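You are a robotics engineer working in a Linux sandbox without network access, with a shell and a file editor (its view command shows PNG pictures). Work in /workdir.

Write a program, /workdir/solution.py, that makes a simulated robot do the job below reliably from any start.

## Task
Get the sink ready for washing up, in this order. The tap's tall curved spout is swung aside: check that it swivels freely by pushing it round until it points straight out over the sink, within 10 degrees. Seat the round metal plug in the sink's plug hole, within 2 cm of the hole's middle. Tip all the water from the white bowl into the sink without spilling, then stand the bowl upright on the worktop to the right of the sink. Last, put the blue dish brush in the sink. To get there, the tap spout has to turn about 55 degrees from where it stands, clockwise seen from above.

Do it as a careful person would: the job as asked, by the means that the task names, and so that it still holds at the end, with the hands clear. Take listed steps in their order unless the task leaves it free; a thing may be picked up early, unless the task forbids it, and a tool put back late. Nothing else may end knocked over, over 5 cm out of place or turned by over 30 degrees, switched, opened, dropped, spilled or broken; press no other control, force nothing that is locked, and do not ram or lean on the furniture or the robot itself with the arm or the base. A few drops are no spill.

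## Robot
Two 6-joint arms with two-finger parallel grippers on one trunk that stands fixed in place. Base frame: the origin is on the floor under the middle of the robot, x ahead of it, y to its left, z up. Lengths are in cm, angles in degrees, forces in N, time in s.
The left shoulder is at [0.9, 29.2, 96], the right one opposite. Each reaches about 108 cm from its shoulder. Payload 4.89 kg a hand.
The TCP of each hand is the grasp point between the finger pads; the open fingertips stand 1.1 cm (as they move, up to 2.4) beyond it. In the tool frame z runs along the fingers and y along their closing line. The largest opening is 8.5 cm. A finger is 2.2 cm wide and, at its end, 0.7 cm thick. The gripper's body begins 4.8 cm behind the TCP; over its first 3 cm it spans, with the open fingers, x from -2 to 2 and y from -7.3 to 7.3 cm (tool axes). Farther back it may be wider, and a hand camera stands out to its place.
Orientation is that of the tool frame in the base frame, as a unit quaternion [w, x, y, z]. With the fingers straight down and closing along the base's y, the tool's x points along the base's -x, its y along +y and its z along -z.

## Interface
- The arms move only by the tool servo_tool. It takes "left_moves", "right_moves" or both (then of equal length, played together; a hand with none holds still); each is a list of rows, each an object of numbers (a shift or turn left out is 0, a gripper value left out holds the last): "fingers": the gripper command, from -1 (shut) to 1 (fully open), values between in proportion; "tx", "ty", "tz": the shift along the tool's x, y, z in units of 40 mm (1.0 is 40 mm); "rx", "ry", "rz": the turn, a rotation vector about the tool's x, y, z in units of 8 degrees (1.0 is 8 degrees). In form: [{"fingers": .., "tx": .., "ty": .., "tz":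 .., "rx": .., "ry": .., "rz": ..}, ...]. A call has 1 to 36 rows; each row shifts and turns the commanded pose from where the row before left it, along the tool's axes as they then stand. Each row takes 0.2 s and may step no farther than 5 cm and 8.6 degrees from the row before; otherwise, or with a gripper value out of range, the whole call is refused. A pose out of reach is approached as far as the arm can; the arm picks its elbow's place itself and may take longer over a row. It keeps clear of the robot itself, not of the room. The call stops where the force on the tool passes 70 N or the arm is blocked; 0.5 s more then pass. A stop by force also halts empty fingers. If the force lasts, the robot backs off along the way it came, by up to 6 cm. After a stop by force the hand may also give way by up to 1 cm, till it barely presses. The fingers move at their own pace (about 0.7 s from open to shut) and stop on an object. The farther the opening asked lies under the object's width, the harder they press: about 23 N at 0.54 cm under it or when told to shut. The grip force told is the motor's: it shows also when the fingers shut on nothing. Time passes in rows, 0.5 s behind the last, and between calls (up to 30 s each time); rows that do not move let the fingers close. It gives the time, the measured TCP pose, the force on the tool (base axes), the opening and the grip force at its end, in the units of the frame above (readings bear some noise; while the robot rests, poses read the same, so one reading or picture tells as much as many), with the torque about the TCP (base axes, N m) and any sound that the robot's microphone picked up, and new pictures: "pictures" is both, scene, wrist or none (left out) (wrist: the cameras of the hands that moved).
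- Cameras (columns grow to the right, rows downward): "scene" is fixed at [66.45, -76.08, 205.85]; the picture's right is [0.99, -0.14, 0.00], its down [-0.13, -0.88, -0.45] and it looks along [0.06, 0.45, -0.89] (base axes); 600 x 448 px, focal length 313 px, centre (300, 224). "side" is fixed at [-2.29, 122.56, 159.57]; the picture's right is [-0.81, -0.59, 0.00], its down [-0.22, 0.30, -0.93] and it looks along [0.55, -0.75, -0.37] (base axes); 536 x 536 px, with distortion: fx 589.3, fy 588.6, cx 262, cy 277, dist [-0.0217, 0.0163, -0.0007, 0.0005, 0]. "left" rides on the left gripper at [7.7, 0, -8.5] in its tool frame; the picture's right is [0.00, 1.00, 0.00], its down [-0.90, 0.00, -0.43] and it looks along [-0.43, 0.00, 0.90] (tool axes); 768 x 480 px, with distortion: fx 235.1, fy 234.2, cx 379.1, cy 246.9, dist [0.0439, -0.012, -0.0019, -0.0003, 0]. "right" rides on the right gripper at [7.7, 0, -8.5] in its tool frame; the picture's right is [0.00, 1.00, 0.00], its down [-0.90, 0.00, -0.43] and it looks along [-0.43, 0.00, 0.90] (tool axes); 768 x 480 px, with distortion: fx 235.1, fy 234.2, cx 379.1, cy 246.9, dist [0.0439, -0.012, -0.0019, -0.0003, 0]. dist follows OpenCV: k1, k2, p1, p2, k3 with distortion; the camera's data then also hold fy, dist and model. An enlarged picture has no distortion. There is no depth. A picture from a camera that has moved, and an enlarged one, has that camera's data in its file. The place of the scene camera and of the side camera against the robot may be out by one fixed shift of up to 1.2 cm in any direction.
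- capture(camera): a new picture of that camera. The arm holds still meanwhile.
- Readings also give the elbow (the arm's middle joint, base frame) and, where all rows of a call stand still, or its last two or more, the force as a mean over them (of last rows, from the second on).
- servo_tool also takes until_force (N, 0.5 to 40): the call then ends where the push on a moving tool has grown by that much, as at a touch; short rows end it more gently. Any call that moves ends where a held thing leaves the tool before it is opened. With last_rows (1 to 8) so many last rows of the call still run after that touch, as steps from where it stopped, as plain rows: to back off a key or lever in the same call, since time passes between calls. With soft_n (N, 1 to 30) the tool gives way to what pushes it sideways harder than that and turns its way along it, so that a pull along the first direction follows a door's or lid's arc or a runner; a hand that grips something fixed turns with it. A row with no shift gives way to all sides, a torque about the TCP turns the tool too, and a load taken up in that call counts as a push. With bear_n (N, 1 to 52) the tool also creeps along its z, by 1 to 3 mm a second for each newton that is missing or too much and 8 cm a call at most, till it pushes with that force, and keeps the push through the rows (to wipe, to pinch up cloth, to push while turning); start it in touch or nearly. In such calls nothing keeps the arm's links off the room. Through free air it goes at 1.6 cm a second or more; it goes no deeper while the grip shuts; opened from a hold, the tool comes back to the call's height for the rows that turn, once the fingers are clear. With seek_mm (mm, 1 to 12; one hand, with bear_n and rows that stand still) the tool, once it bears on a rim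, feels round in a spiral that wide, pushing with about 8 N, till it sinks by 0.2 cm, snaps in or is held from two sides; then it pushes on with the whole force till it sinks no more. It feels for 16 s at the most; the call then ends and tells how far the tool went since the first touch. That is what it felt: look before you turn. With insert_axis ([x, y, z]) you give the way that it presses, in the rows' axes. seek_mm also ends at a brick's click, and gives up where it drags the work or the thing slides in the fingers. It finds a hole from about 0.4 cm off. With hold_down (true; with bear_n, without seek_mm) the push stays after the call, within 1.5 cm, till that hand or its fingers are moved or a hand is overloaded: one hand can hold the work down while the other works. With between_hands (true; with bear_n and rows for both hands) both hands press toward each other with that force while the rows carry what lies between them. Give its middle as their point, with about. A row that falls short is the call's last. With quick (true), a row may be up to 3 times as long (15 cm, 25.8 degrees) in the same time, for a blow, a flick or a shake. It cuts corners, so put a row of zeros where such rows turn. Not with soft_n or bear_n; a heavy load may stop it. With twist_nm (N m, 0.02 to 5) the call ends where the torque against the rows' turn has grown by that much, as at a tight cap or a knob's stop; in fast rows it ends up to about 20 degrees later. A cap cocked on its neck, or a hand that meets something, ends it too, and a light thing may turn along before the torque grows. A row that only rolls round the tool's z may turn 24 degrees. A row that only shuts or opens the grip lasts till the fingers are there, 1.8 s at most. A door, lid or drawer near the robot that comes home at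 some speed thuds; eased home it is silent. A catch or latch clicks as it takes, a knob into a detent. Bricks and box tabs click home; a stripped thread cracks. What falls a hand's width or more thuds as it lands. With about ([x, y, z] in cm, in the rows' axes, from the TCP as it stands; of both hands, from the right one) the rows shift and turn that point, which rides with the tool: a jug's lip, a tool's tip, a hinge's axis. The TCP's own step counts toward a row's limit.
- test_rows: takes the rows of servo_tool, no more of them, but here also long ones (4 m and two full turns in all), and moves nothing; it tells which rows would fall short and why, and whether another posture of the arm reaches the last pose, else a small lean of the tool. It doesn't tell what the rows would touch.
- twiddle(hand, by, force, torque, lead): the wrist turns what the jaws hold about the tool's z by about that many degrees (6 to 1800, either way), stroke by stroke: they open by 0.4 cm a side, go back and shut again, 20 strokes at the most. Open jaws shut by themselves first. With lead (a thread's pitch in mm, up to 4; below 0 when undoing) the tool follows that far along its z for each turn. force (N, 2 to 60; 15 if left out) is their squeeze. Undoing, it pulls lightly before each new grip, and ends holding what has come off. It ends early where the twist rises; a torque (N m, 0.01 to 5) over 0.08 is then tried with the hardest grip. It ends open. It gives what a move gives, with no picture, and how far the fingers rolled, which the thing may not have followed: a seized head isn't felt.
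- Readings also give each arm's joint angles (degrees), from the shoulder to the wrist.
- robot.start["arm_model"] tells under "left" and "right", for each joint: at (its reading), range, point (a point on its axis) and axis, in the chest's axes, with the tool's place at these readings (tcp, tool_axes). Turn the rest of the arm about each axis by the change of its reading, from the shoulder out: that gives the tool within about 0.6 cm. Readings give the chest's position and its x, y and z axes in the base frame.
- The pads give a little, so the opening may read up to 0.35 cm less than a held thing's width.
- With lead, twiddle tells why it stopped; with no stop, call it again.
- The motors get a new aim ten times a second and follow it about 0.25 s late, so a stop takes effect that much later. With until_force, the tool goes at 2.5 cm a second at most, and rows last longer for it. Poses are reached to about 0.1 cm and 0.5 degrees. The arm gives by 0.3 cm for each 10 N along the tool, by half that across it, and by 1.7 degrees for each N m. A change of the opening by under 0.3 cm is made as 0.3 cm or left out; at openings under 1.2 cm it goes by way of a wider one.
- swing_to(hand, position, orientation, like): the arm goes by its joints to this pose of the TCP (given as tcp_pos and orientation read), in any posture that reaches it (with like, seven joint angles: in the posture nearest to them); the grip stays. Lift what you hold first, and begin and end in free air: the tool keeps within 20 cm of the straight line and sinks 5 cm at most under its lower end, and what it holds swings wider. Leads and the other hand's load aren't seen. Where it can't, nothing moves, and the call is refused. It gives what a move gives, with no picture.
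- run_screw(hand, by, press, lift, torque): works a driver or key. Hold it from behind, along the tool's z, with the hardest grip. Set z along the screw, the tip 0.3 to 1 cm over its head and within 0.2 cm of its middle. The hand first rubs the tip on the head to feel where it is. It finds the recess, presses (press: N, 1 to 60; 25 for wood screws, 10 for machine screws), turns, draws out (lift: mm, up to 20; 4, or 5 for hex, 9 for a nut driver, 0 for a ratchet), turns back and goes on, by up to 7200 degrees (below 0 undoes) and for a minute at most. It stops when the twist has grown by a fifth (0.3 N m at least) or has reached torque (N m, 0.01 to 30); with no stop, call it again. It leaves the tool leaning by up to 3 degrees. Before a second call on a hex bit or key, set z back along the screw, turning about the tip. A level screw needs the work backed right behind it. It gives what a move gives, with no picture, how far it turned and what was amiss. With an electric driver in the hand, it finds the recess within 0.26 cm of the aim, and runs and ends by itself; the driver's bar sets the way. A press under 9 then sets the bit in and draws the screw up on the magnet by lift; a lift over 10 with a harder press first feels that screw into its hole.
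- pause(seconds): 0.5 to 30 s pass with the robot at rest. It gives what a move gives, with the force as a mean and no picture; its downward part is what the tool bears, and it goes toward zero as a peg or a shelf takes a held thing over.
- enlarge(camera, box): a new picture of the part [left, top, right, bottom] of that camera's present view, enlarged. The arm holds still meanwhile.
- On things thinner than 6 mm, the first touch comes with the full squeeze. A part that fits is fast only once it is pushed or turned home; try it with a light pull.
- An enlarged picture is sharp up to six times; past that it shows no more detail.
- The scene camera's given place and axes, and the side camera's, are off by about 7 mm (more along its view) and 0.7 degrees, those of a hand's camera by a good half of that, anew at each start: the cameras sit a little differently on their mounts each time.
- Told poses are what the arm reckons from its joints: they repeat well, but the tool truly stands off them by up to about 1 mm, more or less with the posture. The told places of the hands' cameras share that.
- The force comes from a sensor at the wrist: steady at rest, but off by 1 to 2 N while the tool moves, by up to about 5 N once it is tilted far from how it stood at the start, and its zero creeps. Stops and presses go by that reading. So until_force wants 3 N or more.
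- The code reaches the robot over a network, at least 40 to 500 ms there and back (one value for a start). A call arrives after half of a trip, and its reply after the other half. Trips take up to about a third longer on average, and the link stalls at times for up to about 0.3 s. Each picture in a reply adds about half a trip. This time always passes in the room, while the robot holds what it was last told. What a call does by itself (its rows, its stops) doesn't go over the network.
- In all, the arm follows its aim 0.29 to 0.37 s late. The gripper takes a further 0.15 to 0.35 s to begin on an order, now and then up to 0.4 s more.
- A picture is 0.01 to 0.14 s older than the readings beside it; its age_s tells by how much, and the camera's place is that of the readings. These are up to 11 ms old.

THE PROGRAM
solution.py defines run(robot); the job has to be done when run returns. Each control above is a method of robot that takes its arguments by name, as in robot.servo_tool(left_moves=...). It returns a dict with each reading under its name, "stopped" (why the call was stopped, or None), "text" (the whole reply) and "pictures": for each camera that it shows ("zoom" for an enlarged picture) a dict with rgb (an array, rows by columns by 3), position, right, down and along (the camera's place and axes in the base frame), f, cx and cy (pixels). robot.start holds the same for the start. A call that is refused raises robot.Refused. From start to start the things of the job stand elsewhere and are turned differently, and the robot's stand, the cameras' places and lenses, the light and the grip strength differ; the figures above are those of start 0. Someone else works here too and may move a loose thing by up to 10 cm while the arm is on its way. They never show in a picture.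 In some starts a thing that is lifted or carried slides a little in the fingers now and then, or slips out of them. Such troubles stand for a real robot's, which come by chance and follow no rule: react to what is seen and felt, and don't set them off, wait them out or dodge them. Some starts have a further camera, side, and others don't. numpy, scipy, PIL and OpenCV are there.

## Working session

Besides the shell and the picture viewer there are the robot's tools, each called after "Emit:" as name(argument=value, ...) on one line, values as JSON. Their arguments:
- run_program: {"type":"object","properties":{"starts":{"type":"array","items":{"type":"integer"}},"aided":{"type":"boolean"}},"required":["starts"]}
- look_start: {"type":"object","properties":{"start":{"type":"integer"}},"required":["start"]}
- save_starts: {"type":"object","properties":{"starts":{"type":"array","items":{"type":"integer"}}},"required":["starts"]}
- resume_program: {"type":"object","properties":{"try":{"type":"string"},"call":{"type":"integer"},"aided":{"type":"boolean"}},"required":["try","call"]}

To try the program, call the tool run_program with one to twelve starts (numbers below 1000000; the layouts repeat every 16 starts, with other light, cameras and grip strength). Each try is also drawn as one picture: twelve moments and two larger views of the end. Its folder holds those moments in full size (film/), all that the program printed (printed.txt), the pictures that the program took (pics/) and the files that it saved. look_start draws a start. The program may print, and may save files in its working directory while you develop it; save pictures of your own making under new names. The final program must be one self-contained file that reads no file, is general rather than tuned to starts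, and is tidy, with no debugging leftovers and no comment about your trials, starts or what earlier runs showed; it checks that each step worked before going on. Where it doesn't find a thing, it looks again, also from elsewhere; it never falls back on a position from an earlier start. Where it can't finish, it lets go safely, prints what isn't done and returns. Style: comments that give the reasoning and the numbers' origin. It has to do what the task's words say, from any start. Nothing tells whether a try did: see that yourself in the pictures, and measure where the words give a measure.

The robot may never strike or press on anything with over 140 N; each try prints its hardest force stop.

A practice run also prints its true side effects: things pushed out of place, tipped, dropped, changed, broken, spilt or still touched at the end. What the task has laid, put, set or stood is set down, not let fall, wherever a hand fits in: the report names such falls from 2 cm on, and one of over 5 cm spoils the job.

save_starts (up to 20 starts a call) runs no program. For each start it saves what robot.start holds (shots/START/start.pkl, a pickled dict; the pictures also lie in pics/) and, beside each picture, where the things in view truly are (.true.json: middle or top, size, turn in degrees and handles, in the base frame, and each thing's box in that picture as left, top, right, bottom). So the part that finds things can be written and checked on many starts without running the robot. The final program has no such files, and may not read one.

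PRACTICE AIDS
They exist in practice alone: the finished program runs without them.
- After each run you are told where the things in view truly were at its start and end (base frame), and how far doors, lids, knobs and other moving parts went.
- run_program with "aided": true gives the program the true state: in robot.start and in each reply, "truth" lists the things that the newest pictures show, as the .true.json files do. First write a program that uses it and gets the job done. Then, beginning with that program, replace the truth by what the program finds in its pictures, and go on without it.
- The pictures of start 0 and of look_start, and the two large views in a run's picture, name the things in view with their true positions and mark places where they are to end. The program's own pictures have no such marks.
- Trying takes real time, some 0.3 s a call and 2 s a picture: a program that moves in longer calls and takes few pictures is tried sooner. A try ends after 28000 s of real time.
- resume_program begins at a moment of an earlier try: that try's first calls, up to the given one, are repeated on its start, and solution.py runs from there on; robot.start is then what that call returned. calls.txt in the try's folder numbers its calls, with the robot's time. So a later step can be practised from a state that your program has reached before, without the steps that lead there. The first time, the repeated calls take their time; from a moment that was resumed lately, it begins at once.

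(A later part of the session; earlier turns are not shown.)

View /workdir/my/fin031_slip.png

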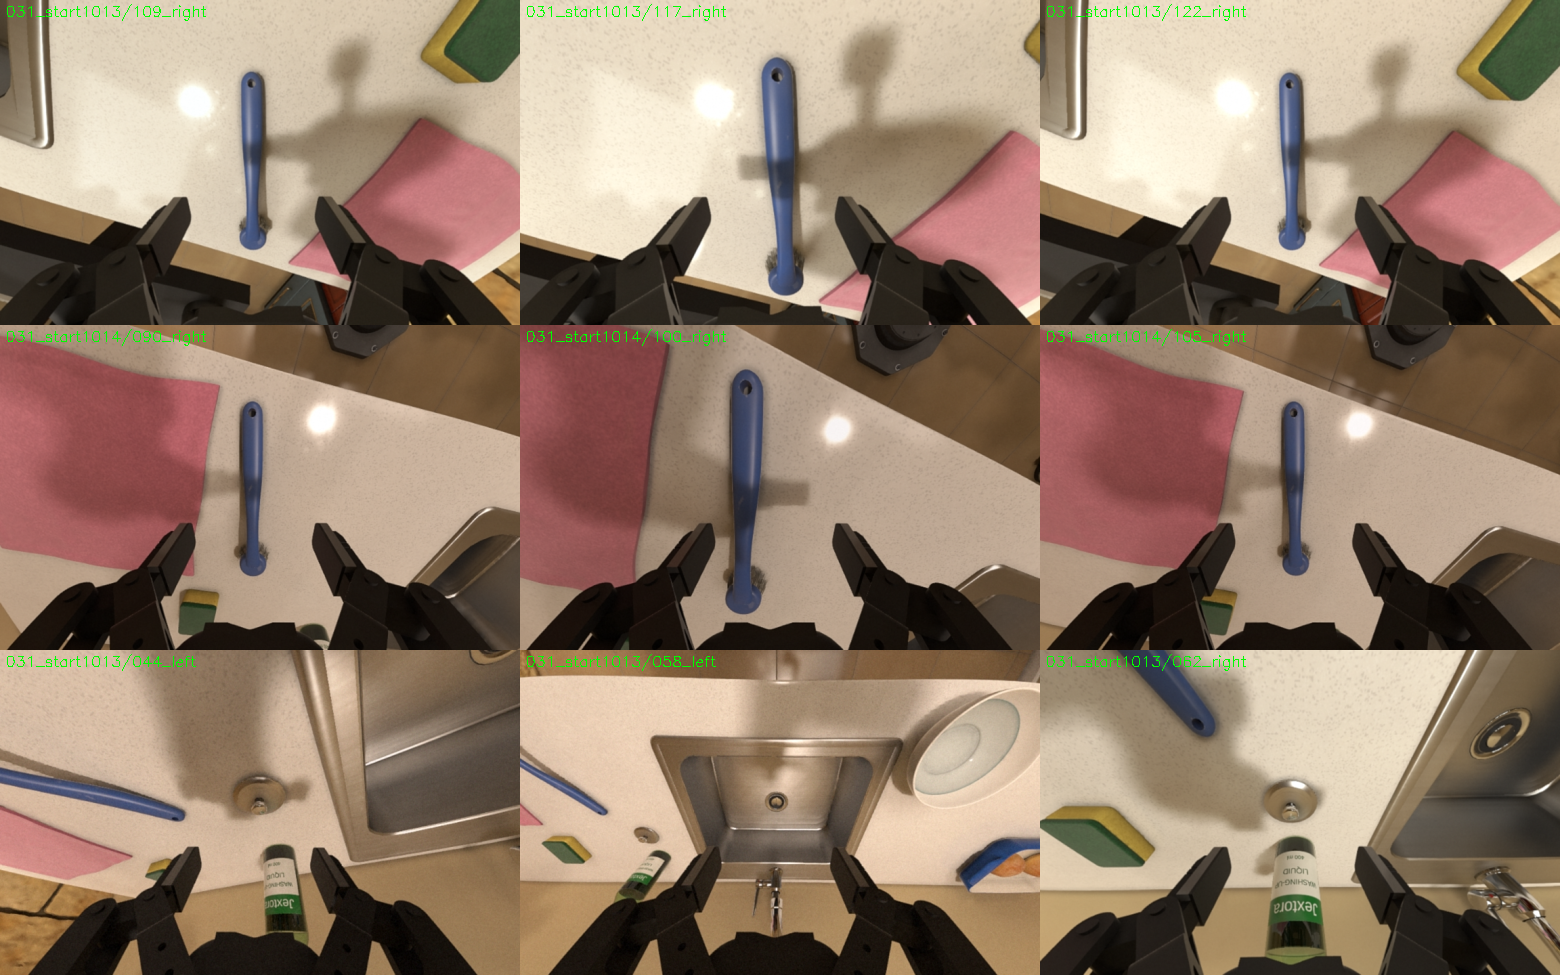

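View /workdir/runs/031_start1013/film.png

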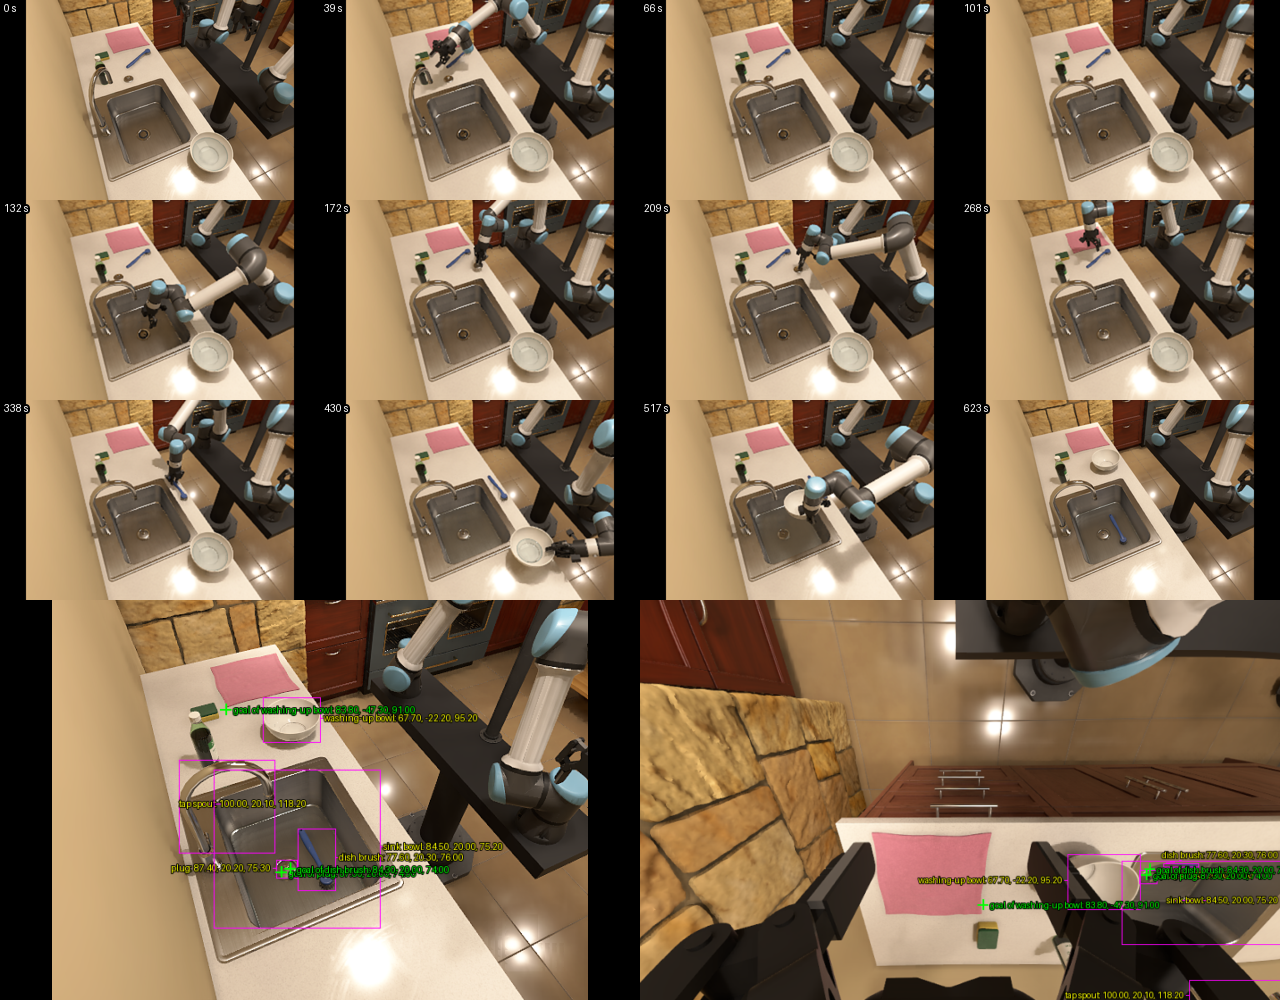

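```bash
cd /workdir && for s in runs/030_* runs/031_*; do cmp -s solution.py $s/solution.py && echo same || echo DIFF $s; done | sort | uniq -c; grep -nE "truth|open\(|imwrite|imread|pickle|debug|TODO" solution.py; cat runs/030_*/printed.txt runs/031_*/printed.txt | sort | uniq -c
```

```text
     24 same
      5 Taking it up anew: the fingers missed the plug
      1 Taking it up anew: the right hand was stopped: stopped in row 10 (right hand): the held thing left the tool; the commanded pose is now the measured one
      1 Taking it up anew: the right hand was stopped: stopped in row 11 (right hand): the held thing left the tool; the commanded pose is now the measured one
```

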